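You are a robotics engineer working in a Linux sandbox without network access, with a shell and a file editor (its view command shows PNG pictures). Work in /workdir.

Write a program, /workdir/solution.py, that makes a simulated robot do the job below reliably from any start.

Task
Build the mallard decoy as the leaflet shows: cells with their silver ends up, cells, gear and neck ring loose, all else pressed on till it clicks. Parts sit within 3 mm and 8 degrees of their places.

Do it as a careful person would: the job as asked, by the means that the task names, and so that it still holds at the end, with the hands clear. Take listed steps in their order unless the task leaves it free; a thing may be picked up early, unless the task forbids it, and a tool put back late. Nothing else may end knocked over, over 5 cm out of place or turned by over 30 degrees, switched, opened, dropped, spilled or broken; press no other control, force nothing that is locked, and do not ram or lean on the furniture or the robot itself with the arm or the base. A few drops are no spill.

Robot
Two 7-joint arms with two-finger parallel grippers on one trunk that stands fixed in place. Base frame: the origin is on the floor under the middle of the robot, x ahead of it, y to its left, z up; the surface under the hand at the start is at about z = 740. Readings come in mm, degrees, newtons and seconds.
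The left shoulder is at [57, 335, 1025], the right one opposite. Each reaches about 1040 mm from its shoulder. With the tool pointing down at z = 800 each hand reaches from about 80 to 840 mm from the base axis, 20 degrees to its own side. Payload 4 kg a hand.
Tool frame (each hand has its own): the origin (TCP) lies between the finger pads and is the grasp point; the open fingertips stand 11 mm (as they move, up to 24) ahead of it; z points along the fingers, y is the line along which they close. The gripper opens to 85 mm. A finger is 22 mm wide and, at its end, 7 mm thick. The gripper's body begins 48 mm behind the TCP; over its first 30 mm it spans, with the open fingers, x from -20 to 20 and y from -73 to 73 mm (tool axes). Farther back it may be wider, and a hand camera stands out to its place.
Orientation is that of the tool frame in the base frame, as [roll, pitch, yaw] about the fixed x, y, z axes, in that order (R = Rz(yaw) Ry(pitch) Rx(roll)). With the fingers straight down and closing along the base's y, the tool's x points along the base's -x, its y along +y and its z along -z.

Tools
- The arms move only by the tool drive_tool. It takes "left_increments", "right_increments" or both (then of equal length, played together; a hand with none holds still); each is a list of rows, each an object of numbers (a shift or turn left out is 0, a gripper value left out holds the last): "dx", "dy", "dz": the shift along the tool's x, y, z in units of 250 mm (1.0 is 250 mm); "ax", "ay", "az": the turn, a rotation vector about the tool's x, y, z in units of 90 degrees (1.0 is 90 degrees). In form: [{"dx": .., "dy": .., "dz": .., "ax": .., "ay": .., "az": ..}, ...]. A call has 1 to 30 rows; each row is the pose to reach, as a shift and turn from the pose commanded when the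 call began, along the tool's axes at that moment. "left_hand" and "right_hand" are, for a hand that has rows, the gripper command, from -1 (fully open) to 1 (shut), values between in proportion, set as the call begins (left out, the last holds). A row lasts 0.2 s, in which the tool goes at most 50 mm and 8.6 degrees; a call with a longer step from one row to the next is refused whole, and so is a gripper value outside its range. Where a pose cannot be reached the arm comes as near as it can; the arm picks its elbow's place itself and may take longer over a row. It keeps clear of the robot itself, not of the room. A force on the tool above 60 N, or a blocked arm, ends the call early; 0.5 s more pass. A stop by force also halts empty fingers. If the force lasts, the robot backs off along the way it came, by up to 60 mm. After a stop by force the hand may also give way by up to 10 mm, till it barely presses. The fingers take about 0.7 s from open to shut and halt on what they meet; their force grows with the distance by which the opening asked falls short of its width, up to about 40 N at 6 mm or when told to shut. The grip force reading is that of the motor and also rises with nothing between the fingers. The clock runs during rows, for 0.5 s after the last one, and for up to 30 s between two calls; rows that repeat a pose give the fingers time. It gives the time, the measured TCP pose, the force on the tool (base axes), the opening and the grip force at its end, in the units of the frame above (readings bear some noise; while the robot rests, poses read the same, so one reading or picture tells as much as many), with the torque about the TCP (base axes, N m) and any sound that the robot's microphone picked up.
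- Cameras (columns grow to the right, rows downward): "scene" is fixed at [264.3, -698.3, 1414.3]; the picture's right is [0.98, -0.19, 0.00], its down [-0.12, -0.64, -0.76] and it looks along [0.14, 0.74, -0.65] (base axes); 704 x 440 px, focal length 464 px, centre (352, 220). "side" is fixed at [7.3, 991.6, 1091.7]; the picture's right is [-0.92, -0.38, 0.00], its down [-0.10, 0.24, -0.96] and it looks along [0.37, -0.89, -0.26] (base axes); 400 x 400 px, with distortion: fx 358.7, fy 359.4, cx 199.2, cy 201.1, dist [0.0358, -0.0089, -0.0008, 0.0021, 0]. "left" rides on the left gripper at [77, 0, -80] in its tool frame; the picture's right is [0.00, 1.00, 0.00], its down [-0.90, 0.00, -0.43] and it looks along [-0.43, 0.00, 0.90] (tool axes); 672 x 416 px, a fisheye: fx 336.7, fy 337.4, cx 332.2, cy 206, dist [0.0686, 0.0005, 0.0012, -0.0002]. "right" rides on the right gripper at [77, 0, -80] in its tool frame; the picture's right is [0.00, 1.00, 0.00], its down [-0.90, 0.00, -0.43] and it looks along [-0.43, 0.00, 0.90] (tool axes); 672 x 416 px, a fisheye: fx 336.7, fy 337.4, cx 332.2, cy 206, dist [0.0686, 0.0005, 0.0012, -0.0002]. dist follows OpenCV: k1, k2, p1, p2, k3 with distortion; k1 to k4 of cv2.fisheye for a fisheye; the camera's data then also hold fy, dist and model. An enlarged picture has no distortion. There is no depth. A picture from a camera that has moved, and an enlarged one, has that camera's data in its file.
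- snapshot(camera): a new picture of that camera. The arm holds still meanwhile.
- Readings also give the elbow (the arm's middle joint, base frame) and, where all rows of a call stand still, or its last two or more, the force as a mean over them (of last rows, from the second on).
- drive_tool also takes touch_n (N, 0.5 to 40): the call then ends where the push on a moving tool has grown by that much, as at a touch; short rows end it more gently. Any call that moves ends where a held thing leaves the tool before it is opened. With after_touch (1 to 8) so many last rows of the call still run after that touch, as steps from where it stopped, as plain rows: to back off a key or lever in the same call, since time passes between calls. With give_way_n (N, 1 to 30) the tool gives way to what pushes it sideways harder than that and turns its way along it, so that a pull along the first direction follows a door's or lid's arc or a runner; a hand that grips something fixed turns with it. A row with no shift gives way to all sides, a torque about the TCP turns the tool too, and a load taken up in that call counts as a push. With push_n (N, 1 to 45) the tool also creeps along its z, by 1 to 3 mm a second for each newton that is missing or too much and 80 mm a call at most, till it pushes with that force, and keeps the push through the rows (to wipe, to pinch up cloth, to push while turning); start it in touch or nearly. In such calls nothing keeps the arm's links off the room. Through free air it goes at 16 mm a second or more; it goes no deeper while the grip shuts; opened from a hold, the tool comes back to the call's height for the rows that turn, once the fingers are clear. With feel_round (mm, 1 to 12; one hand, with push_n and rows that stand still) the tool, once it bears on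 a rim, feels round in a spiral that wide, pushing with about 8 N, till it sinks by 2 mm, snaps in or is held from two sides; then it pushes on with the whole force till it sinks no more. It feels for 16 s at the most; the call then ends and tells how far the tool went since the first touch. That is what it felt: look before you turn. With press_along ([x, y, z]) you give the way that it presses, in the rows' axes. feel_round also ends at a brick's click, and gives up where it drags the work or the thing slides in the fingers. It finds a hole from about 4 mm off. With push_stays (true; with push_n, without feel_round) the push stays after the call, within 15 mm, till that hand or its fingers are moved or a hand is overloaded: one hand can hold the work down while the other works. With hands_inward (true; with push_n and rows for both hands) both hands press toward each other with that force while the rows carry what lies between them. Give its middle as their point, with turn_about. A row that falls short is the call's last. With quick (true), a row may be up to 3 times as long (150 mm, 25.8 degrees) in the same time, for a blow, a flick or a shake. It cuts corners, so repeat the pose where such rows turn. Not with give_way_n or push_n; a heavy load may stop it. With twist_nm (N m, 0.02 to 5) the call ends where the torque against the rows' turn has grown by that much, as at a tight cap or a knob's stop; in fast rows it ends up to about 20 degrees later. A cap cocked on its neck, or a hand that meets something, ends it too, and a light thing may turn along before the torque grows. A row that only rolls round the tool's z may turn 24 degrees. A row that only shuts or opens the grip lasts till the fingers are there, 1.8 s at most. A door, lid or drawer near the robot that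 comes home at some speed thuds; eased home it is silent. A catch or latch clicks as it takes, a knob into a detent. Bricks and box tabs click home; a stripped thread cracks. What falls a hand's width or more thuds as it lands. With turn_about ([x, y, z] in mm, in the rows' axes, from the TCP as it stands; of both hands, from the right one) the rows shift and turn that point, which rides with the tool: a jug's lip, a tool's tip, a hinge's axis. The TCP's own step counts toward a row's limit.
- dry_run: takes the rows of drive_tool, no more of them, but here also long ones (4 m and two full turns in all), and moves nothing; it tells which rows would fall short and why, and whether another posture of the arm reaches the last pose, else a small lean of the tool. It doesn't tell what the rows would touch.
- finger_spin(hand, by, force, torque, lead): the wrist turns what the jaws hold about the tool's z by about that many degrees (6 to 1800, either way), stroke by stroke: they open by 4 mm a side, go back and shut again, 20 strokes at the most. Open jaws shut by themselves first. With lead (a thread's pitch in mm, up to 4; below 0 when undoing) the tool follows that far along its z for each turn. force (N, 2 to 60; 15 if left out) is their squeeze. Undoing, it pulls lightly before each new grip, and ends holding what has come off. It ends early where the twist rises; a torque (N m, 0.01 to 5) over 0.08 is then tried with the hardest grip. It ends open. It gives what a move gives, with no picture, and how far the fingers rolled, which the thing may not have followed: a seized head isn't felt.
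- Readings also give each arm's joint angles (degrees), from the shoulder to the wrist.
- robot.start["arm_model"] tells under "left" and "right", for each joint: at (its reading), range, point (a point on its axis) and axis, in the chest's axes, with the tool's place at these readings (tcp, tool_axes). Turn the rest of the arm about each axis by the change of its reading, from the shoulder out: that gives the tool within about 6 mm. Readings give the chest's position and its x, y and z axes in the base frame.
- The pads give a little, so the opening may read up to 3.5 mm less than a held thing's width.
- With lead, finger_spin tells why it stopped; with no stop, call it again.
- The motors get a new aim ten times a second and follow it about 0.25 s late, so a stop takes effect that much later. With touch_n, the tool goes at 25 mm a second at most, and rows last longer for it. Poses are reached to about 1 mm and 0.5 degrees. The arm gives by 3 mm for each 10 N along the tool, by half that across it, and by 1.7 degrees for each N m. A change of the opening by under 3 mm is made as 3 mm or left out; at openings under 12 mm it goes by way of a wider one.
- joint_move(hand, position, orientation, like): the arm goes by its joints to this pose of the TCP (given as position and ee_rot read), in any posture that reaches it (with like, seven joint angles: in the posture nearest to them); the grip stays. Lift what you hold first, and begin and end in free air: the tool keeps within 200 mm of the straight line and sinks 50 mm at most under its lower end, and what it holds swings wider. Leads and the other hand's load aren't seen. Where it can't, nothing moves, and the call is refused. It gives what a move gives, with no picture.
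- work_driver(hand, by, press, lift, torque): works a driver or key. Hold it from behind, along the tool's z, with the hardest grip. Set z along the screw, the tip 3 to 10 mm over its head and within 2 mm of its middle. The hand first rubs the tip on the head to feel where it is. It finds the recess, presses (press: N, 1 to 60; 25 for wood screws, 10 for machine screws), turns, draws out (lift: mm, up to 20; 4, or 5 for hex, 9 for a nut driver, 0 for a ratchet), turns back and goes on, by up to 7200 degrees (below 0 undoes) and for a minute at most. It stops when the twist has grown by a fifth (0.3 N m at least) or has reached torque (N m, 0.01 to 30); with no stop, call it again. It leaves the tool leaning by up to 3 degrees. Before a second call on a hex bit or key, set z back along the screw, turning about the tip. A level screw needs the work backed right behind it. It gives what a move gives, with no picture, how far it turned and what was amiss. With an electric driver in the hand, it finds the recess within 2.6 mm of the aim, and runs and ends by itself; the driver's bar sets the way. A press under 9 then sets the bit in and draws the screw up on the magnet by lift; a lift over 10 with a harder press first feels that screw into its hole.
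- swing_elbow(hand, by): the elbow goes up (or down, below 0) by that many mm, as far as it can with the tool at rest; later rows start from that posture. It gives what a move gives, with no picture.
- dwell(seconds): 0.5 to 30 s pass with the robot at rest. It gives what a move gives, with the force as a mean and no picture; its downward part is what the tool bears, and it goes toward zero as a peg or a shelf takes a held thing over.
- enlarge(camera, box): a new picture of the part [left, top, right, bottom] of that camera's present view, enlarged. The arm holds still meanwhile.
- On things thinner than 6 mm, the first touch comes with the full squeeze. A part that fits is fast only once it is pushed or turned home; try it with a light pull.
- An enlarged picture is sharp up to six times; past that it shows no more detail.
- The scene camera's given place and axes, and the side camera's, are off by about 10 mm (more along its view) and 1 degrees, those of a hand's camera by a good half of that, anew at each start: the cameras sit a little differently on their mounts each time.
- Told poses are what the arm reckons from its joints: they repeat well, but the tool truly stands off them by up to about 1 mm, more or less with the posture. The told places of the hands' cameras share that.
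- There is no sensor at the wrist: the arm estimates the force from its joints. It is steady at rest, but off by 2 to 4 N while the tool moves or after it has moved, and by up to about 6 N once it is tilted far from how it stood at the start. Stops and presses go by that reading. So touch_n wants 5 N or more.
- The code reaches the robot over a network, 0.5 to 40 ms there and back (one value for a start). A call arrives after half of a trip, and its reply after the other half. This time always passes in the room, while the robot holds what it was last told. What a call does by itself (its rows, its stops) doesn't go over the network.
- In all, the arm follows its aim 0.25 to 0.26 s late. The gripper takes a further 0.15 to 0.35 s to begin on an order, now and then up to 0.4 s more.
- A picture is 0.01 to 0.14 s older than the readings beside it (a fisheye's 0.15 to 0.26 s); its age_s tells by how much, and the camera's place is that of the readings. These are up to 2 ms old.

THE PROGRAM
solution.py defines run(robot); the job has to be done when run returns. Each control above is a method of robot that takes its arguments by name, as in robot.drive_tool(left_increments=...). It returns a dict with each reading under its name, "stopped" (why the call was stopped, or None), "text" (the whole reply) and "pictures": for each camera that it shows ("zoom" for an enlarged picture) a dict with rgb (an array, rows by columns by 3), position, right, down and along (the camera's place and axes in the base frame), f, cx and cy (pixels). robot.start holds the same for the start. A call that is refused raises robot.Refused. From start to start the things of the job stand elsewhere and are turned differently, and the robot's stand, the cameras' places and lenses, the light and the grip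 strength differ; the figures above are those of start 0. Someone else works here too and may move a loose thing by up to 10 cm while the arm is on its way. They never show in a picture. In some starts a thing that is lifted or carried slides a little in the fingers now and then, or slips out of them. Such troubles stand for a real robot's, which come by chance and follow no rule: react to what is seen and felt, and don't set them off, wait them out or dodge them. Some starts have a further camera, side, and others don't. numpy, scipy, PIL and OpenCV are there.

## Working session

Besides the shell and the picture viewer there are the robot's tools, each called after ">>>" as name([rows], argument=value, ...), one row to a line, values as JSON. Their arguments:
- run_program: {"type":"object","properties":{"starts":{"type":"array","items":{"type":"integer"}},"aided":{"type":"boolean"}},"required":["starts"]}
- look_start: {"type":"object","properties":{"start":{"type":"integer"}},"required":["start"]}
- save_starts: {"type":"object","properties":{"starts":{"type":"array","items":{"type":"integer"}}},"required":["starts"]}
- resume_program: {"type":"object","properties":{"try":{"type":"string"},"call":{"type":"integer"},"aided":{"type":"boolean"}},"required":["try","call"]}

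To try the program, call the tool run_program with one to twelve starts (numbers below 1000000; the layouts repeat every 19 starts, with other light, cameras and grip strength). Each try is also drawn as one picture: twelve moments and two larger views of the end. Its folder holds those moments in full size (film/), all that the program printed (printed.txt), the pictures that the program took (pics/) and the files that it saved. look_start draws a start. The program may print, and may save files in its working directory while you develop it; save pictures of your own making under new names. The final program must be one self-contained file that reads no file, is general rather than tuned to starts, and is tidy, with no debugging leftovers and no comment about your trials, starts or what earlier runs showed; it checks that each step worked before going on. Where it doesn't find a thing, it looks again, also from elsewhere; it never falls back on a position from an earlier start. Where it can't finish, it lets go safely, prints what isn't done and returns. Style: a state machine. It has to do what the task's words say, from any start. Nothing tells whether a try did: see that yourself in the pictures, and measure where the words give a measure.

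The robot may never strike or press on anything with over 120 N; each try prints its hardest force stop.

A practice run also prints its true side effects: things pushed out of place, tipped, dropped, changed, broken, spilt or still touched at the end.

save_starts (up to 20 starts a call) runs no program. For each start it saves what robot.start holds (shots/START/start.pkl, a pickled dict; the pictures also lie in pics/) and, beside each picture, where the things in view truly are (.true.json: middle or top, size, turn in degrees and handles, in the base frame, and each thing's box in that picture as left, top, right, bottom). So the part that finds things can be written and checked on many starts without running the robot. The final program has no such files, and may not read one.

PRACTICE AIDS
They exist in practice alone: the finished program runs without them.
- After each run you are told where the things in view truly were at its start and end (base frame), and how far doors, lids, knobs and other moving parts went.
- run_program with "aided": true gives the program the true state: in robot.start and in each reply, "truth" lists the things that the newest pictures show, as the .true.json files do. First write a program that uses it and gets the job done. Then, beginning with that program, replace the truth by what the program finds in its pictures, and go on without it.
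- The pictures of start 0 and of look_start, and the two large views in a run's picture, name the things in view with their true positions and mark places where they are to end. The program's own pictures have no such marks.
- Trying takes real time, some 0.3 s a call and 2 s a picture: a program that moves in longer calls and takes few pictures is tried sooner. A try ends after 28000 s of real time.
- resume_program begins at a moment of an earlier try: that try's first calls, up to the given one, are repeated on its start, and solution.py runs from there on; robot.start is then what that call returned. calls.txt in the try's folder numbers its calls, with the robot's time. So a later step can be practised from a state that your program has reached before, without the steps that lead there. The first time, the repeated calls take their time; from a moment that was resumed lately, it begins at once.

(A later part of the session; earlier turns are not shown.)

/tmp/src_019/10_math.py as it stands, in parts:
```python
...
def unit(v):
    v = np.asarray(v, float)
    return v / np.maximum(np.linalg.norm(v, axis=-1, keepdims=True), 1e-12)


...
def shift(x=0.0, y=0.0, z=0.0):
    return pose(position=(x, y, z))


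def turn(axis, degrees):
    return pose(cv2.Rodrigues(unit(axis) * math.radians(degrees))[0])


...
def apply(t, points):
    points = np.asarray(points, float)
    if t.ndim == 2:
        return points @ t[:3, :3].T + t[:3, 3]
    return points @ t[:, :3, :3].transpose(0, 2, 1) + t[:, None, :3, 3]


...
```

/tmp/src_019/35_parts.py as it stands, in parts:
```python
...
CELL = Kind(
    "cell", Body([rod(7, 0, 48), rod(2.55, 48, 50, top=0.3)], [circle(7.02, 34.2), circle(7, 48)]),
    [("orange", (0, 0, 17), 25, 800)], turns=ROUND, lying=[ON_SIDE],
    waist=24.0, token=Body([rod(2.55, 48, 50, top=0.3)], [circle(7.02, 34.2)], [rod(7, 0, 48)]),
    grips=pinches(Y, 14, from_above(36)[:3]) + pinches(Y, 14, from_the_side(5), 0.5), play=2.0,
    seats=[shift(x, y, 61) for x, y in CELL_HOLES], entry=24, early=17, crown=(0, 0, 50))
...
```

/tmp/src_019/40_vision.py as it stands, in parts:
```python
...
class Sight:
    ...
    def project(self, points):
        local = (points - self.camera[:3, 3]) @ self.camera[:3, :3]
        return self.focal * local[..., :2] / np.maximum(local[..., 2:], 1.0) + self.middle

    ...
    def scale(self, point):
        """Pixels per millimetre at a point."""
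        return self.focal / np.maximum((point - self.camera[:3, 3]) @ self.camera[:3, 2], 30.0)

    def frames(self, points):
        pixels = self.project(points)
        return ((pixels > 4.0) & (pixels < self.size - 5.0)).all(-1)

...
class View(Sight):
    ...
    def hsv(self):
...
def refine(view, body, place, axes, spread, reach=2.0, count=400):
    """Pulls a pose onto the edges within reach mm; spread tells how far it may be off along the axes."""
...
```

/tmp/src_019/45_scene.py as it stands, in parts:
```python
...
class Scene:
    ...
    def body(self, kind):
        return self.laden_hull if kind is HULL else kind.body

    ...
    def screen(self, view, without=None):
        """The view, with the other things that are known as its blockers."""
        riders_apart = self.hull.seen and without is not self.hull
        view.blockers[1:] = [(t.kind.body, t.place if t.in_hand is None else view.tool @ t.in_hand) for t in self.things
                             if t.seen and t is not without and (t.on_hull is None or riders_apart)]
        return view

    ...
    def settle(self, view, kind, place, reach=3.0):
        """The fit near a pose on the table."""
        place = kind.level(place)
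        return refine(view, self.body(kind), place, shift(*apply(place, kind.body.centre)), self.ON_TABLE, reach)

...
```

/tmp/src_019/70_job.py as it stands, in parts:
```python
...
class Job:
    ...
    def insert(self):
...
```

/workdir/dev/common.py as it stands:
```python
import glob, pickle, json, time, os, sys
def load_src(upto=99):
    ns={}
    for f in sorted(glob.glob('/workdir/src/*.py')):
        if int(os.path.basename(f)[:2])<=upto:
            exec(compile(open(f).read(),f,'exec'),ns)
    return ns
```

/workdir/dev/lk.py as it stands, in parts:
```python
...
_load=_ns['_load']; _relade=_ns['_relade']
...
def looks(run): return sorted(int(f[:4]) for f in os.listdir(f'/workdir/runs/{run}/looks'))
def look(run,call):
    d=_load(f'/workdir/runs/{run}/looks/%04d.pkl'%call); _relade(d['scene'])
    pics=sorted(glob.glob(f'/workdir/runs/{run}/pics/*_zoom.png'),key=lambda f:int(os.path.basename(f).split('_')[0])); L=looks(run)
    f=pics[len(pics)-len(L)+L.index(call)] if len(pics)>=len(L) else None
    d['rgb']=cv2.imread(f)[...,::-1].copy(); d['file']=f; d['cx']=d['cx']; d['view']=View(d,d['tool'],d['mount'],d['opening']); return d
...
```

View /workdir/view/a.png

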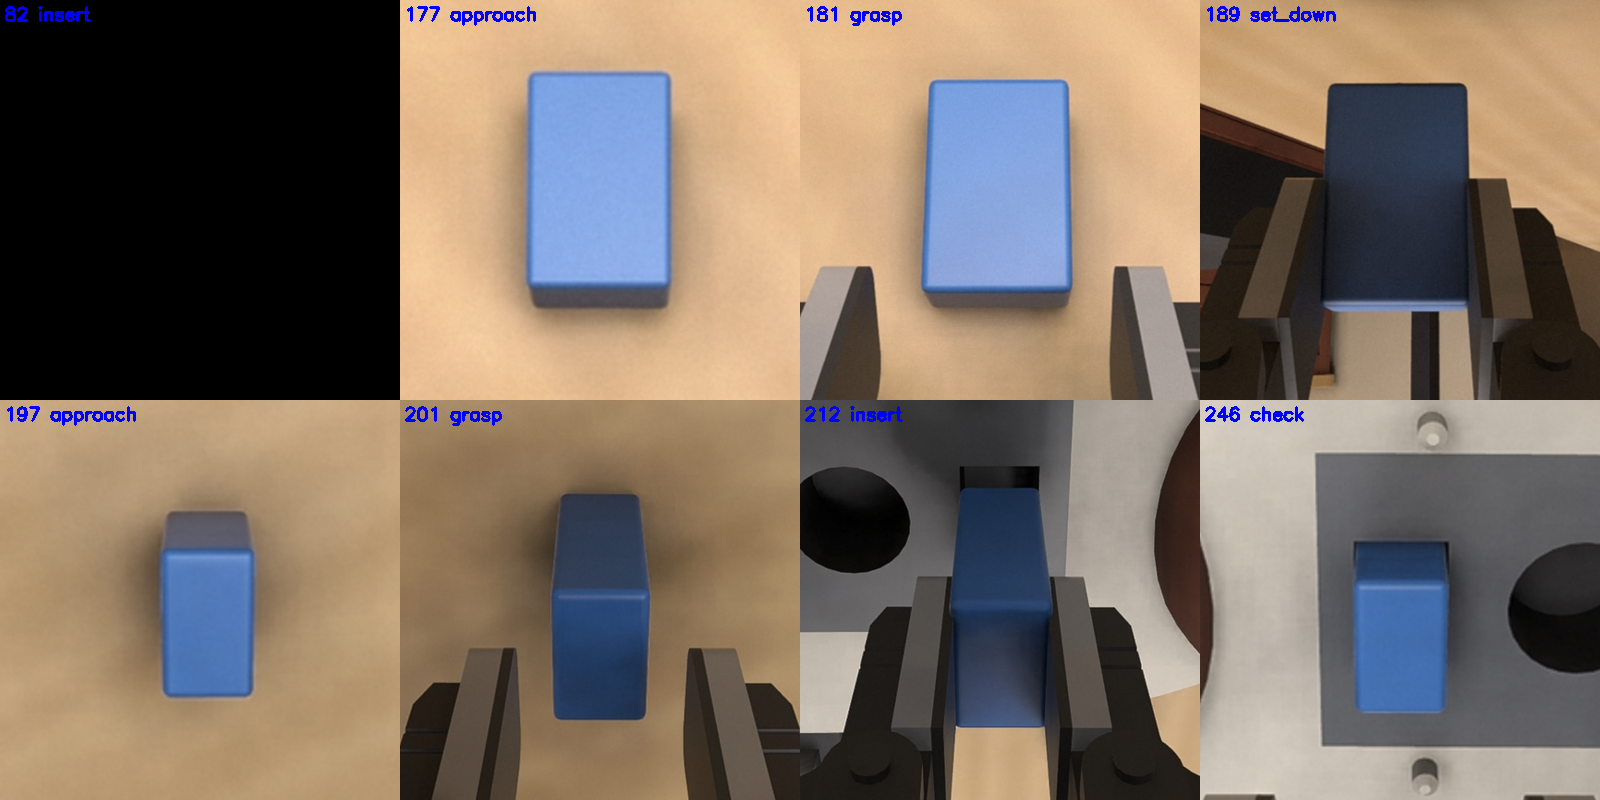

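```bash
cd /workdir && cat > dev/t11.py <<'E'
import sys; sys.path.insert(0,'/workdir/dev')
from lk import *
rows=[]
for run in sys.argv[1:]:
  t0=json.load(open(glob.glob(f'runs/{run}/pics/000*true.json')[0])) if glob.glob(f'runs/{run}/pics/000*true.json') else None
  for c in looks(run):
    import lk
    d=lk._load(f'/workdir/runs/{run}/looks/%04d.pkl'%c)
    if not any(t.kind.token and t.kind is not CELL and t.seen and t.seat is None for t in d['scene'].parts): continue
    d=look(run,c); v,sc=d['view'],d['scene']
    for t in sc.parts:
        if t.kind.token and t.kind is not CELL and t.seen and t.seat is None:
            p=t.place if t.in_hand is None else v.tool@t.in_hand
            if not v.frames(apply(p,t.kind.body.centre)): continue
            sc.screen(v,t)
            if t.on_table:
                f=sc.settle(v,t.kind,p)
                if not f.telling or f.support<.42: continue
                p=f.place
            F=shift(z=t.kind.waist)@turn(X,180)@shift(z=-t.kind.waist)
            for k,q in enumerate((p,p@F)):
                top=apply(q,(0,0,2*t.kind.waist)); face=unit(v.camera[:3,3]-top)@q[:3,2]
                g=refine(v,t.kind.token,q,q,(.3,.3,.3,.1,.1,.1),.8,120)
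                if g.length>0:
                    px=v.project(apply(q,(0,0,2*t.kind.waist+.7))).round().astype(int); h=v.hsv[np.clip(px[1],0,671),np.clip(px[0],0,671)]
                    rows.append((t.kind.name,face,run[-2:],c,'hand' if t.in_hand is not None else 'tab',k,g.support,g.length,v.scale(top),h))
for r in sorted(rows,key=lambda r:r[:2]):
    if r[0]=='receiver' or r[5]==0 and r[6]<.3 or r[5]==1 and r[6]>.2: print(r[0][:3],'face %.2f'%r[1],*r[2:6],'sup %.2f len %.0f sc %.1f'%r[6:9],r[9])
print(len(rows))
E
python dev/t11.py 019_start{0,1,2,3,4,6}
```

```text
mot face -0.57 t6 216 hand 1 sup 0.30 len 10 sc 3.2 [34.23  0.39  0.52]
mot face 0.17 t0 97 tab 0 sup 0.20 len 38 sc 2.6 [54.29  0.08  0.86]
mot face 0.31 t4 281 tab 0 sup 0.23 len 36 sc 2.7 [42.6   0.1   0.88]
mot face 0.93 t3 245 hand 0 sup 0.18 len 31 sc 6.0 [248.83   0.02   1.01]
rec face -0.24 t3 36 tab 1 sup 0.96 len 2 sc 2.7 [215.54   0.47   0.77]
rec face -0.12 t6 156 tab 0 sup 0.88 len 3 sc 1.8 [215.93   0.32   0.64]
rec face -0.12 t1 127 tab 1 sup 0.77 len 4 sc 1.4 [215.7    0.25   0.59]
rec face 0.00 t6 156 tab 1 sup 0.36 len 12 sc 1.9 [199.82   0.11   0.67]
rec face 0.02 t1 127 tab 0 sup 0.48 len 13 sc 1.4 [64.52  0.09  0.54]
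rec face 0.03 t2 106 tab 1 sup 0.28 len 13 sc 1.2 [181.09   0.05   0.72]
rec face 0.06 t2 189 hand 0 sup 0.63 len 12 sc 6.0 [31.82  0.13  0.67]
rec face 0.09 t3 36 tab 0 sup 0.62 len 13 sc 2.6 [61.03  0.12  0.77]
rec face 0.12 t4 225 tab 0 sup 0.50 len 12 sc 2.9 [56.76  0.14  0.84]
rec face 0.13 t2 96 tab 0 sup 0.41 len 12 sc 2.6 [28.37  0.21  0.41]
rec face 0.19 t2 181 tab 0 sup 0.39 len 13 sc 5.6 [25.87  0.19  0.32]
rec face 0.19 t0 172 tab 1 sup 0.40 len 12 sc 1.8 [29.05  0.24  0.35]
rec face 0.20 t0 72 tab 0 sup 0.34 len 12 sc 2.1 [30.94  0.28  0.33]
rec face 0.23 t0 97 tab 1 sup 0.47 len 12 sc 2.3 [52.25  0.18  0.78]
rec face 0.24 t0 158 tab 1 sup 0.36 len 12 sc 1.3 [32.33  0.26  0.32]
rec face 0.24 t3 194 hand 0 sup 0.40 len 14 sc 4.0 [106.96   0.05   0.54]
rec face 0.25 t3 208 hand 0 sup 0.55 len 13 sc 6.1 [87.79  0.05  0.63]
rec face 0.25 t3 204 hand 0 sup 0.28 len 14 sc 4.0 [31.7   0.53  0.33]
rec face 0.25 t3 198 hand 0 sup 0.51 len 14 sc 6.1 [96.68  0.06  0.57]
rec face 0.26 t0 241 tab 0 sup 0.71 len 12 sc 2.8 [42.48  0.15  0.82]
rec face 0.27 t3 183 tab 0 sup 0.74 len 12 sc 2.7 [57.12  0.13  0.95]
rec face 0.27 t2 177 tab 0 sup 0.23 len 12 sc 2.7 [1.51 0.04 0.28]
rec face 0.27 t0 133 tab 1 sup 0.23 len 14 sc 1.6 [15.17  0.09  0.29]
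rec face 0.28 t4 244 tab 0 sup 0.79 len 12 sc 2.8 [56.47  0.17  0.75]
rec face 0.28 t1 169 tab 0 sup 0.76 len 12 sc 2.8 [53.46  0.18  0.88]
rec face 0.29 t0 256 hand 0 sup 0.60 len 13 sc 6.0 [76.41  0.09  0.59]
rec face 0.30 t0 252 hand 0 sup 0.55 len 14 sc 3.8 [79.61  0.08  0.57]
rec face 0.30 t6 244 tab 0 sup 0.67 len 13 sc 2.8 [34.1   0.12  0.82]
rec face 0.30 t6 258 hand 0 sup 0.50 len 14 sc 6.1 [71.75  0.09  0.54]
rec face 0.31 t6 254 hand 0 sup 0.45 len 14 sc 3.7 [80.83  0.06  0.54]
rec face 0.31 t1 183 hand 0 sup 0.79 len 14 sc 6.0 [87.47  0.07  0.62]
rec face 0.31 t1 179 hand 0 sup 0.51 len 14 sc 3.8 [84.89  0.08  0.6 ]
rec face 0.32 t4 254 hand 0 sup 0.39 len 14 sc 3.8 [71.58  0.08  0.67]
rec face 0.32 t4 258 hand 0 sup 0.68 len 14 sc 6.0 [66.07  0.14  0.61]
rec face 0.32 t3 146 tab 0 sup 0.51 len 14 sc 1.6 [59.71  0.11  0.73]
rec face 0.35 t3 136 tab 1 sup 0.28 len 14 sc 2.4 [224.08   0.19   0.32]
rec face 0.36 t1 42 tab 1 sup 0.89 len 13 sc 2.2 [50.5   0.21  0.8 ]
rec face 0.37 t0 44 tab 0 sup 0.33 len 13 sc 2.1 [-54.11   0.02   0.22]
rec face 0.37 t3 161 tab 0 sup 0.87 len 14 sc 2.2 [58.38  0.12  0.82]
rec face 0.38 t3 187 tab 0 sup 0.67 len 14 sc 5.6 [57.06  0.14  1.  ]
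rec face 0.41 t4 229 tab 0 sup 0.65 len 14 sc 5.9 [56.81  0.16  0.95]
rec face 0.42 t0 245 tab 0 sup 0.68 len 14 sc 5.7 [55.72  0.12  0.87]
rec face 0.43 t6 248 tab 0 sup 0.64 len 14 sc 5.7 [59.03  0.14  0.83]
rec face 0.44 t1 173 tab 0 sup 0.74 len 14 sc 5.7 [59.64  0.16  0.89]
rec face 0.44 t4 248 tab 0 sup 0.67 len 14 sc 5.8 [53.69  0.18  0.73]
rec face 0.47 t1 66 tab 1 sup 0.94 len 13 sc 2.1 [52.09  0.2   0.8 ]
rec face 0.48 t3 57 tab 0 sup 0.90 len 14 sc 2.3 [54.87  0.14  0.77]
rec face 0.48 t3 46 tab 0 sup 0.90 len 14 sc 1.5 [62.28  0.11  0.7 ]
rec face 0.48 t4 236 hand 0 sup 0.19 len 14 sc 6.1 [64.37  0.15  0.63]
rec face 0.50 t0 107 tab 1 sup 0.13 len 14 sc 1.3 [221.02   0.17   0.23]
rec face 0.50 t0 175 tab 0 sup 0.72 len 14 sc 2.3 [52.54  0.16  0.81]
rec face 0.55 t4 82 tab 1 sup 0.03 len 14 sc 1.1 [218.8    0.31   0.28]
rec face 0.58 t0 118 tab 1 sup 0.13 len 15 sc 2.0 [212.66   0.17   0.22]
rec face 0.58 t0 179 tab 0 sup 0.69 len 15 sc 4.5 [49.91  0.17  0.78]
rec face 0.60 t4 42 tab 1 sup 0.12 len 15 sc 1.9 [215.62   0.31   0.28]
rec face 0.61 t6 216 tab 1 sup 0.76 len 15 sc 0.8 [97.42  0.02  0.58]
rec face 0.62 t6 227 tab 0 sup 0.81 len 15 sc 1.1 [64.79  0.08  0.58]
rec face 0.63 t3 164 tab 1 sup 0.06 len 15 sc 2.8 [218.54   0.35   0.29]
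rec face 0.66 t3 215 tab 0 sup 0.91 len 15 sc 3.1 [100.6    0.05   0.81]
rec face 0.66 t0 263 tab 0 sup 0.91 len 15 sc 3.1 [79.71  0.08  0.73]
rec face 0.67 t4 265 tab 0 sup 0.91 len 15 sc 3.1 [81.64  0.07  0.78]
rec face 0.67 t1 190 tab 0 sup 0.93 len 15 sc 3.1 [75.64  0.08  0.88]
rec face 0.68 t6 265 tab 0 sup 0.92 len 15 sc 3.1 [93.25  0.04  0.72]
rec face 0.74 t2 229 hand 0 sup 0.02 len 17 sc 3.8 [216.58   0.55   0.32]
rec face 0.75 t2 219 hand 0 sup 0.02 len 17 sc 3.8 [216.3    0.56   0.33]
rec face 0.75 t2 233 hand 0 sup 0.02 len 17 sc 6.7 [216.61   0.58   0.36]
rec face 0.75 t2 223 hand 0 sup 0.02 len 17 sc 6.7 [216.83   0.57   0.36]
rec face 0.75 t2 212 hand 0 sup 0.06 len 17 sc 6.7 [217.6    0.29   0.35]
rec face 0.76 t2 208 hand 0 sup 0.05 len 17 sc 3.8 [220.47   0.22   0.31]
rec face 0.82 t2 381 tab 0 sup 0.00 len 18 sc 2.7 [214.72   0.4    0.8 ]
rec face 0.82 t2 384 tab 0 sup 0.00 len 18 sc 2.7 [214.74   0.6    0.79]
rec face 0.82 t2 201 tab 0 sup 0.02 len 17 sc 5.8 [215.26   0.65   0.48]
rec face 0.83 t6 280 tab 0 sup 0.93 len 18 sc 2.7 [205.28   0.04   0.93]
rec face 0.85 t3 168 tab 1 sup 0.05 len 17 sc 5.8 [34.34  0.33  0.27]
rec face 0.88 t2 246 tab 0 sup 0.00 len 17 sc 3.3 [214.71   0.61   0.72]
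rec face 0.88 t3 229 tab 0 sup 0.66 len 17 sc 3.3 [59.03  0.08  1.04]
rec face 0.88 t2 361 tab 0 sup 0.01 len 17 sc 3.3 [214.4    0.52   0.7 ]
rec face 0.89 t2 312 tab 0 sup 0.01 len 17 sc 3.3 [213.91   0.53   0.69]
rec face 0.89 t0 276 tab 0 sup 0.73 len 17 sc 3.3 [59.36  0.1   0.89]
rec face 0.89 t2 328 tab 0 sup 0.00 len 17 sc 3.3 [214.2    0.52   0.7 ]
rec face 0.89 t2 296 tab 0 sup 0.00 len 17 sc 3.3 [214.15   0.53   0.69]
rec face 0.89 t2 344 tab 0 sup 0.01 len 17 sc 3.3 [213.89   0.52   0.69]
rec face 0.89 t2 279 tab 0 sup 0.00 len 17 sc 3.3 [214.32   0.53   0.7 ]
rec face 0.89 t2 263 tab 0 sup 0.00 len 17 sc 3.3 [214.2    0.53   0.7 ]
rec face 0.89 t1 202 tab 0 sup 0.81 len 17 sc 3.3 [61.07  0.1   0.98]
rec face 0.89 t4 278 tab 0 sup 0.71 len 17 sc 3.3 [65.57  0.1   0.88]
rec face 0.89 t2 378 tab 0 sup 0.01 len 17 sc 3.3 [214.36   0.53   0.69]
rec face 0.90 t3 176 hand 1 sup 0.04 len 18 sc 6.6 [220.59   0.32   0.2 ]
rec face 0.97 t2 197 tab 0 sup 0.00 len 18 sc 2.8 [214.11   0.54   0.71]
187
```

```bash
cd /workdir && ls -la . src dev && wc -l src/*.py
```

```text
.:
total 140
drwxr-xr-x  9 agent agent  4096 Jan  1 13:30 .
drwxr-xr-x 22 root  root   4096 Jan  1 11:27 ..
drwxr-xr-x  2 agent agent  4096 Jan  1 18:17 dev
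drwxr-xr-x  2 agent agent  4096 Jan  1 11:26 pics
drwxr-xr-x 30 agent agent  4096 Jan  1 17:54 runs
drwxr-xr-x 21 agent agent  4096 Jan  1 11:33 shots
-rw-r--r--  1 agent agent 96994 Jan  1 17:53 solution.py
drwxr-xr-x  2 agent agent  4096 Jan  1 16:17 src
drwxr-xr-x  3 agent agent  4096 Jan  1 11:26 start0
drwxr-xr-x  4 agent agent  4096 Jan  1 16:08 view

dev:
total 300
drwxr-xr-x 2 agent agent 4096 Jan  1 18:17 .
drwxr-xr-x 9 agent agent 4096 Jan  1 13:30 ..
-rw-r--r-- 1 agent agent 1354 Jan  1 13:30 bp.py
-rwxr-xr-x 1 agent agent  306 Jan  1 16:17 build.sh
-rw-r--r-- 1 agent agent 2866 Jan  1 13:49 bundle.py
-rw-r--r-- 1 agent agent  242 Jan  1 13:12 common.py
-rw-r--r-- 1 agent agent 1023 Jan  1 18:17 crop.py
-rw-r--r-- 1 agent agent 1116 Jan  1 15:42 data.py
-rw-r--r-- 1 agent agent 1785 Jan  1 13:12 exp1.py
-rw-r--r-- 1 agent agent 1870 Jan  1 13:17 exp2.py
-rw-r--r-- 1 agent agent 2221 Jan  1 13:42 exp3.py
-rw-r--r-- 1 agent agent 1962 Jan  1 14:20 exp4.py
-rw-r--r-- 1 agent agent 1774 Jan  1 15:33 exp5.py
-rw-r--r-- 1 agent agent 3759 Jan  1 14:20 exp_lib.py
-rw-r--r-- 1 agent agent  513 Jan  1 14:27 fit2_back.pkl
-rw-r--r-- 1 agent agent  405 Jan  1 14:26 fit2_cell.pkl
-rw-r--r-- 1 agent agent  376 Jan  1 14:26 fit2_gear.pkl
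-rw-r--r-- 1 agent agent  865 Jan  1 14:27 fit2_head.pkl
-rw-r--r-- 1 agent agent  887 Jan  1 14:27 fit2_left.pkl
-rw-r--r-- 1 agent agent  373 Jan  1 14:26 fit2_lid.pkl
-rw-r--r-- 1 agent agent  427 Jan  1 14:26 fit2_motor.pkl
-rw-r--r-- 1 agent agent  389 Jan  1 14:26 fit2_receiver.pkl
-rw-r--r-- 1 agent agent  379 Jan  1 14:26 fit2_ring.pkl
-rw-r--r-- 1 agent agent  696 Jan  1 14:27 fit2_tail.pkl
-rw-r--r-- 1 agent agent  530 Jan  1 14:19 fit_back.pkl
-rw-r--r-- 1 agent agent  439 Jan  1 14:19 fit_cell.pkl
-rw-r--r-- 1 agent agent  393 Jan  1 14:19 fit_gear.pkl
-rw-r--r-- 1 agent agent  865 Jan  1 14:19 fit_head.pkl
-rw-r--r-- 1 agent agent 1704 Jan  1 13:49 fit_hull.py
-rw-r--r-- 1 agent agent  813 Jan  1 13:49 fit_hull2.py
-rw-r--r-- 1 agent agent  914 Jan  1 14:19 fit_left.pkl
-rw-r--r-- 1 agent agent  410 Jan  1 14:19 fit_lid.pkl
-rw-r--r-- 1 agent agent  461 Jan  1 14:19 fit_motor.pkl
-rw-r--r-- 1 agent agent 5204 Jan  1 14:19 fit_parts.py
-rw-r--r-- 1 agent agent 2342 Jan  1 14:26 fit_parts2.py
-rw-r--r-- 1 agent agent  433 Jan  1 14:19 fit_receiver.pkl
-rw-r--r-- 1 agent agent  389 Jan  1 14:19 fit_ring.pkl
-rw-r--r-- 1 agent agent  699 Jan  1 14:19 fit_tail.pkl
-rw-r--r-- 1 agent agent 1172 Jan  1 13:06 fk0.py
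-rw-r--r-- 1 agent agent 1304 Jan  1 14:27 hand_ortho.py
-rw-r--r-- 1 agent agent 1628 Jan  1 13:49 hull.pkl
-rw-r--r-- 1 agent agent 1584 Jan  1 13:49 hull2.pkl
-rw-r--r-- 1 agent agent  676 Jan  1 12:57 layouts.py
-rwxr-xr-x 1 agent agent  489 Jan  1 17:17 lg.sh
-rw-r--r-- 1 agent agent 2994 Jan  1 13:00 lib0.py
-rw-r--r-- 1 agent agent 2762 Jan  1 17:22 lk.py
-rw-r--r-- 1 agent agent  520 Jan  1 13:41 m2.py
-rw-r--r-- 1 agent agent  591 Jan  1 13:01 mont.py
-rw-r--r-- 1 agent agent 2125 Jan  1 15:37 mounts.pkl
-rw-r--r-- 1 agent agent  196 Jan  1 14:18 mr.pkl
-rw-r--r-- 1 agent agent  196 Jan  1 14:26 mr2.pkl
-rw-r--r-- 1 agent agent 1458 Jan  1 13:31 ortho.py
-rwxr-xr-x 1 agent agent 2386 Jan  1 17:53 sm.sh
-rw-r--r-- 1 agent agent  753 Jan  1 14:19 t1.py
-rw-r--r-- 1 agent agent  969 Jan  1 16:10 t10.py
-rw-r--r-- 1 agent agent 1689 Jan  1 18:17 t11.py
-rw-r--r-- 1 agent agent  615 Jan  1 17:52 t12.py
-rw-r--r-- 1 agent agent  364 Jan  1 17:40 t13.py
-rw-r--r-- 1 agent agent  377 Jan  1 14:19 t2.py
-rw-r--r-- 1 agent agent 1160 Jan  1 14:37 t3.py
-rw-r--r-- 1 agent agent  911 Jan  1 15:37 t4.py
-rw-r--r-- 1 agent agent  379 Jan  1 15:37 t5.py
-rw-r--r-- 1 agent agent 2478 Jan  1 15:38 t6.py
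-rw-r--r-- 1 agent agent  421 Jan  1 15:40 t7.py
-rw-r--r-- 1 agent agent 1072 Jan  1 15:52 t8.py
-rw-r--r-- 1 agent agent 2112 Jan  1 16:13 t9.py
-rw-r--r-- 1 agent agent  885 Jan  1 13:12 t_kin.py
-rw-r--r-- 1 agent agent  510 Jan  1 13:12 t_mount.py
-rw-r--r-- 1 agent agent  786 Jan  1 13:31 t_mount2.py
-rw-r--r-- 1 agent agent 1366 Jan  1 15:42 vis.py
-rw-r--r-- 1 agent agent 6424 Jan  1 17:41 wrap.py
-rw-r--r-- 1 agent agent  153 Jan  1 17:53 x0.py
-rw-r--r-- 1 agent agent  591 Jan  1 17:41 x1.py

src:
total 120
drwxr-xr-x 2 agent agent  4096 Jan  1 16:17 .
drwxr-xr-x 9 agent agent  4096 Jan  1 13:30 ..
-rw-r--r-- 1 agent agent  2463 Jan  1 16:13 10_math.py
-rw-r--r-- 1 agent agent  5147 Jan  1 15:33 20_kin.py
-rw-r--r-- 1 agent agent  5929 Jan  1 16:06 30_shapes.py
-rw-r--r-- 1 agent agent  1824 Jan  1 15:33 32_hand.py
-rw-r--r-- 1 agent agent 10944 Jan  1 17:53 35_parts.py
-rw-r--r-- 1 agent agent 14260 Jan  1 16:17 40_vision.py
-rw-r--r-- 1 agent agent 12888 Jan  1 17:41 45_scene.py
-rw-r--r-- 1 agent agent 10704 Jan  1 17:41 50_arm.py
-rw-r--r-- 1 agent agent  9437 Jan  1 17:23 60_planner.py
-rw-r--r-- 1 agent agent 16821 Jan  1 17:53 70_job.py
   92 src/10_math.py
   94 src/20_kin.py
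  127 src/30_shapes.py
   44 src/32_hand.py
  212 src/35_parts.py
  269 src/40_vision.py
  248 src/45_scene.py
  199 src/50_arm.py
  173 src/60_planner.py
  357 src/70_job.py
 1815 total
```

```bash
cd /workdir && cat src/35_parts.py
```

```text
# ----------------------------------------------------------------------------
# The kit, measured in each part's own frame: z is up and x is forward once it is fitted
# ----------------------------------------------------------------------------

DECK = 85.0
CELL_HOLES = [(x, y) for x in (-46.0, -20.0) for y in (-16.0, 16.0)]
LID_POST, MOTOR_HOLE, RECEIVER_SLOT = (-33.0, 0.0), (16.0, 0.0), (49.0, 0.0)
TAIL_PEG, NECK_POST = (-119.0, 0.0), (110.0, 0.0)
WING_PEGS = {1: (-4.0, 77.0), -1: (-4.0, -77.0)}


def hull_body():
    solids = [egg(135, 62, 50, (0, 0, DECK), -90, 0, 48, 2.3), brick(84.6, 54.6, 0, 10, edge=2.5),
              egg(27.5, 41.2, 30.5, (*NECK_POST, 81), -46, 40), rod(7, 100, 125, NECK_POST, 1.2),
              rod(3, DECK, 110, LID_POST, 1.2), peg(5, DECK, 96, TAIL_PEG, 1.5)]
    solids += [rod(2.6, DECK, 92, (x, y), 1.2) for x in (-60, 44) for y in (-35, 35)]
    for at in WING_PEGS.values():
        solids += [peg(5, 81, 93, at, 1.5), brick(12, 12, 69, 81, at, 2)]
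    lines = [oval(135, 62, DECK, sides=48, power=2.3), oblong(62, 30, DECK, (2, 0)),
             circle(13.4, DECK, MOTOR_HOLE), oblong(8.4, 13.4, DECK, RECEIVER_SLOT)]
    return Body(solids, lines + [circle(7.6, DECK, at) for at in CELL_HOLES])


def back_body():
    dome = np.vstack([oval(89 * math.cos(t) ** 0.816, 56.2 * math.cos(t) ** 0.816, 53.2 * math.sin(t) ** 0.816,
                           sides=40, power=2.3) for t in np.radians(np.linspace(0, 88, 12))])
    handle = slab([(-33.4, 44), (33.4, 44), (20.6, 70.6), (-20.6, 70.6)], 12, 2.2)
    return Body([dome, apply(turn(X, 90), handle)])


def head_body():
    bill = apply(shift(44.9, 0, 32.1) @ turn(Y, 13.1), brick(19.1, 10, -3.4, 3.4, edge=2.5, corner=7.3))
    bump = apply(shift(35.4, 0, 37.9) @ turn(Y, 24.8), egg(16, 8.85, 6.55, (0, 0, 0), sides=12))
    eyes = [egg(3.3, 3.3, 3.3, (14, y, 48), sides=12) for y in (-17, 17)]
    return Body([rod(18, 0, 32), egg(30, 21.5, 25, (3, 0, 39.1)), bill, bump, *eyes], [circle(8.6, 0)])


def tail_body():
    wedge = slab([(-13.9, 1.4), (-13.9, 18.4), (-34.2, 22.7), (-29.8, 13.5), (-24.4, 1.4)], 34, 1.4)
    fan = slab([(x, side * y) for x, y in ((12, 17.1), (0, 19.4), (-15, 2)) for side in (1, -1)], 3.3, 1.2)
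    return Body([brick(13.6, 17, 0, 19.8, edge=1.4), apply(turn(X, 90), wedge),
                 apply(shift(-44.5, 0, 23) @ turn(Y, 17.6), fan)])


def wing_body(side):
    corners = [(-13.8, 12.8), (-35, 31.1), (-34.7, 90.1), (-18.3, 136.3), (-14.9, 137.7), (16.5, 109.4),
               (28.5, 49.7), (13.4, 12.7)]
    solids = [brick(12, 12, 0, 20.3, edge=1.5), slab(corners, 3, 1) + [0, 0, 1.6]]
    stripes = [oblong(half, 26.1, 3.2, (-19.9, 58)) for half in (7.9, 11.1)]
    return Body([s * [1, side, 1] for s in solids], [s * [1, side, 1] for s in stripes])


@dataclass(eq=False)
class Grip:
    """The tool's pose in a part's frame, the width between the pads, and the opening to come and go with."""

    tool: np.ndarray
    width: int
    opening: int
    cost: float = 0.0


def pinches(across, width, shapes, cost=0.0, centre=(0.0, 0.0, 0.0), ways=(1,), spare=9):
    """Grips that close along `across`, each with the camera on either side.

    A shape is (tilt, low, far): the tool's tilt from the part's z, the height of the fingertips'
    lower corner, and how far their upper corner passes the part's axis.
    """
    grips = []
    for way in ways:
        for tilt, low, far in shapes:
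            corner = shift(*centre) @ frame(way * across, -Z) @ shift(-far, 0, -low - PAD_WIDTH * math.sin(math.radians(tilt)))
            tool = corner @ turn(Y, -tilt) @ shift(PAD_WIDTH / 2, 0, -fingertip(width))
            grips += [Grip(tool @ turn(Z, roll), width, width + spare, cost) for roll in (0, 180)]
    return grips


def from_above(low):
    return [(0, low, 11.0), (15, low, 13.5), (30, low, 14.5), (45, low, 13.0)]


def from_the_side(far):
    """Shapes for a part that may lie, with the fingertips that far past its axis."""
    return [(30, 20, far), (45, 18, far), (60, 14, far), (90, 9, far), (120, 12, far - 11)]


def resting(body, rotation):
    """The body's pose when it rests on the origin, turned that way."""
    points = apply(rotation, body.points)
    return shift(*-apply(rotation, body.centre)[:2], -points[:, 2].min()) @ rotation


@dataclass(eq=False)
class Kind:
    """What is known of a kind of thing before any picture is taken."""

    name: str
    body: Body
    keys: tuple = ()      # patches that give it away: (colour, point, least and most area)
    turns: int = 1        # into how many equal steps a turn about its z falls
    lying: tuple = ()     # rotations in which it may rest, besides upright
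    waist: float = None   # the middle of its length, if it looks nearly the same end for end
    token: Body = None    # what marks its upper end then
    grips: tuple = ()
    play: float = 5.0     # how much less deep than that a grip still holds
    seats: tuple = ()     # where it belongs, in the hull's frame
    entry: float = 0.0    # how far above its seat it first meets the hull
    early: float = 0.0    # how far above its seat it may be let go
    drop: float = 0.0     # how far above the table it may be let go
    crown: tuple = None   # where a fingertip may press it home
    clicks: bool = False

    @cached_property
    def rests(self):
        return [resting(self.body, rotation) for rotation in (np.eye(4), *self.lying)]

    @cached_property
    def symmetries(self):
        return np.array([turn(Z, 360.0 * i / self.turns) for i in range(self.turns)])

    @cached_property
    def cramped_grips(self):
        """Grips for when something stands close by."""
        return [Grip(grip.tool @ shift(z=-back), grip.width, grip.width + 5, grip.cost + 1.0 + back / self.play)
                for grip in self.grips for back in (0.0, self.play)]

    def level(self, place):
        """The nearest pose in which it rests on the table."""
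        rest = max(self.rests, key=lambda r: r[2, :3] @ place[2, :3])
        flat = place @ inverse(rest)
        return shift(*flat[:2, 3], TABLE_Z) @ turn(Z, heading(flat[:, 0])) @ rest

    def end_for_end(self, place):
        """A lying pose, turned by half a turn on the spot."""
        middle = shift(*apply(place, (0.0, 0.0, self.waist)))
        return middle @ turn(Z, 180) @ inverse(middle) @ place


ROUND = 24
ON_SIDE = turn(Y, 90)
BOTH_WAYS = (1, -1)
HEAD_ON_CHEEK = np.array([0.0, 0.0, 0.0, 83.8, 8.2, -7.85])

HULL = Kind(
    "hull", hull_body(), [("chestnut", (*NECK_POST, 101), 900, 7000), ("white", (0, 0, DECK), 6000, 30000)],
    grips=[grip for side, at in WING_PEGS.items()
           for grip in pinches(X, 24, [(0, 70, 9), (15, 70, 9.5), (30, 69, 9)], centre=(*at, 0), ways=(side,))]
    + pinches(Y, 10, from_above(87)[:3], 1.0, (*TAIL_PEG, 0), BOTH_WAYS)
    + pinches(Y, 14, from_above(103)[:3], 3.0, (*NECK_POST, 0), BOTH_WAYS))
BLOCK = Kind(
    "drilled block", Body([brick(75, 20, 0, 22)], [circle(8, 22, (x, 0)) for x in (-54, -18, 18, 54)]),
    [("pale", (0, 0, 22), 1500, 7500)], turns=2)
TIN = Kind(
    "tin", Body([rod(33, 0, 60, top=1.5)]),
    [("green", (0, 0, 60), 2500, 8000), ("chestnut", (0, 0, 60), 2500, 8000)], turns=ROUND)
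LEAFLET = Kind("leaflet", Body([], bulk=[np.vstack([box((0, 193), (-210, 210), (0,)), box((152,), (-210, 210), (265,))])]))

CELL = Kind(
    "cell", Body([rod(7, 0, 48), rod(2.55, 48, 50, top=0.3)], [circle(7.02, 34.2), circle(7, 48)]),
    [("orange", (0, 0, 17), 25, 800)], turns=ROUND, lying=[ON_SIDE],
    waist=24.0, token=Body([rod(2.55, 48, 50, top=0.3)], [circle(7.02, 34.2)], [rod(7, 0, 48)]),
    grips=pinches(Y, 14, from_above(36)[:3]) + pinches(Y, 14, from_the_side(5), 0.5), play=2.0,
    seats=[shift(x, y, 61) for x, y in CELL_HOLES], entry=24, early=17, crown=(0, 0, 50))
LID = Kind(
    "cell lid", Body([brick(24.5, 27.5, 0, 13, edge=2, corner=5.4)]),
    [("yellow", (0, 0, 13), 1000, 4500)], turns=2,
    grips=pinches(X, 49, from_above(2.5)) + pinches(Y, 55, from_above(2.5)),
    seats=[shift(*LID_POST, 103)], entry=7, crown=(0, 0, 13), clicks=True)
MOTOR = Kind(
    "motor", Body([rod(13, 0, 37.8, top=0.25, bottom=1.5), rod(3, 37.8, 50, top=1)], [circle(13, 1.5), circle(13, 37.5)]),
    [("steel", (0, 0, 25), 60, 1600)], turns=ROUND, lying=[ON_SIDE],
    waist=18.9, token=Body([rod(3, 37.8, 50, top=1)], bulk=[rod(13, 0, 37.8)]),
    grips=pinches(Y, 26, [(0, 26, 11), (15, 26, 11), *from_the_side(11)]), play=7.0,
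    seats=[shift(*MOTOR_HOLE, 61)], entry=24, early=14, crown=(0, 0, 50), clicks=True)
RECEIVER = Kind(
    "receiver", Body([brick(8, 13, 0, 39.8, edge=1.2), egg(3, 3, 3, (0, 0, 38.4), sides=12)]),
    [("blue", (0, 0, 24), 150, 2200)], turns=2, lying=[ON_SIDE, turn(X, 90)],
    waist=19.9, token=Body([egg(3, 3, 3, (0, 0, 38.4), 28, sides=16)], bulk=[brick(8, 13, 0, 39.7, edge=1.2)]),
    grips=pinches(Y, 26, from_above(27)[:2] + from_the_side(6)) + pinches(X, 16, from_above(27)[:2] + from_the_side(11)),
    seats=[shift(*RECEIVER_SLOT, 61)], entry=24, early=14, crown=(0, 0, 41.4), clicks=True)
GEAR = Kind(
    "gear", Body([rod(16.1, 0, 9)], [circle(4.35, 9)], roughness=0.45),
    [("red", (0, 0, 9), 300, 1500)], turns=ROUND,
    grips=pinches(Y, 33, from_above(2)[:3]), play=2.5,
    seats=[shift(*MOTOR_HOLE, 99)], entry=12, early=6)
BACK = Kind(
    "back", back_body(), [("black", (0, 0, 68), 300, 2500)], turns=2,
    grips=pinches(Y, 12, from_above(55), spare=14), seats=[shift(-8, 0, DECK)], entry=7, crown=(0, 0, 72.8), clicks=True)
RING = Kind(
    "neck ring", Body([rod(18.5, 0, 9, top=0.4, bottom=0.4)], [circle(8.55, 9), circle(18.1, 9)]),
    [("white", (0, 0, 9), 300, 1400)], turns=ROUND,
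    grips=pinches(Y, 37, from_above(2)[:3]), play=2.5,
    seats=[shift(*NECK_POST, 101)], entry=24, early=8)
TAIL = Kind(
    "tail", tail_body(), [("black", (-9, 0, 19), 700, 3500)],
    grips=pinches(Y, 34, from_above(5), ways=BOTH_WAYS),
    seats=[shift(*TAIL_PEG, DECK)], entry=11, crown=(0, 0, 19.8), clicks=True)
HEAD = Kind(
    "head", head_body(), [("green", (2, 0, 34), 1200, 4500)],
    lying=[from_step(HEAD_ON_CHEEK), from_step(HEAD_ON_CHEEK * [1, 1, 1, -1, 1, -1])],
    grips=pinches(Y, 43, [(0, 28, 11), (15, 26, 12), (30, 24, 13)], centre=(3, 0, 0), ways=BOTH_WAYS)
    + pinches(X, 36, [(60, -7.5, 6), (90, -5.5, 8), (110, -6, 2)], ways=BOTH_WAYS, spare=28), play=3.0,
    seats=[shift(*NECK_POST, 110)], entry=15, drop=9, crown=(3, 0, 64), clicks=True)
LEFT_WING, RIGHT_WING = (Kind(
    f"{name} wing", wing_body(side), [("violet", (-19.9, side * 56, 3), 250, 1300)],
    grips=pinches(X, 24, from_above(5), ways=BOTH_WAYS) + pinches(Y, 24, from_above(5), 0.5, ways=BOTH_WAYS),
    seats=[shift(*WING_PEGS[side], 81)], entry=12, crown=(0, 0, 20.3), clicks=True)
    for name, side in (("left", 1), ("right", -1)))

STEPS = ([CELL] * 4, [LID], [MOTOR, RECEIVER], [GEAR], [BACK], [RING], [TAIL, HEAD], [LEFT_WING, RIGHT_WING])
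```

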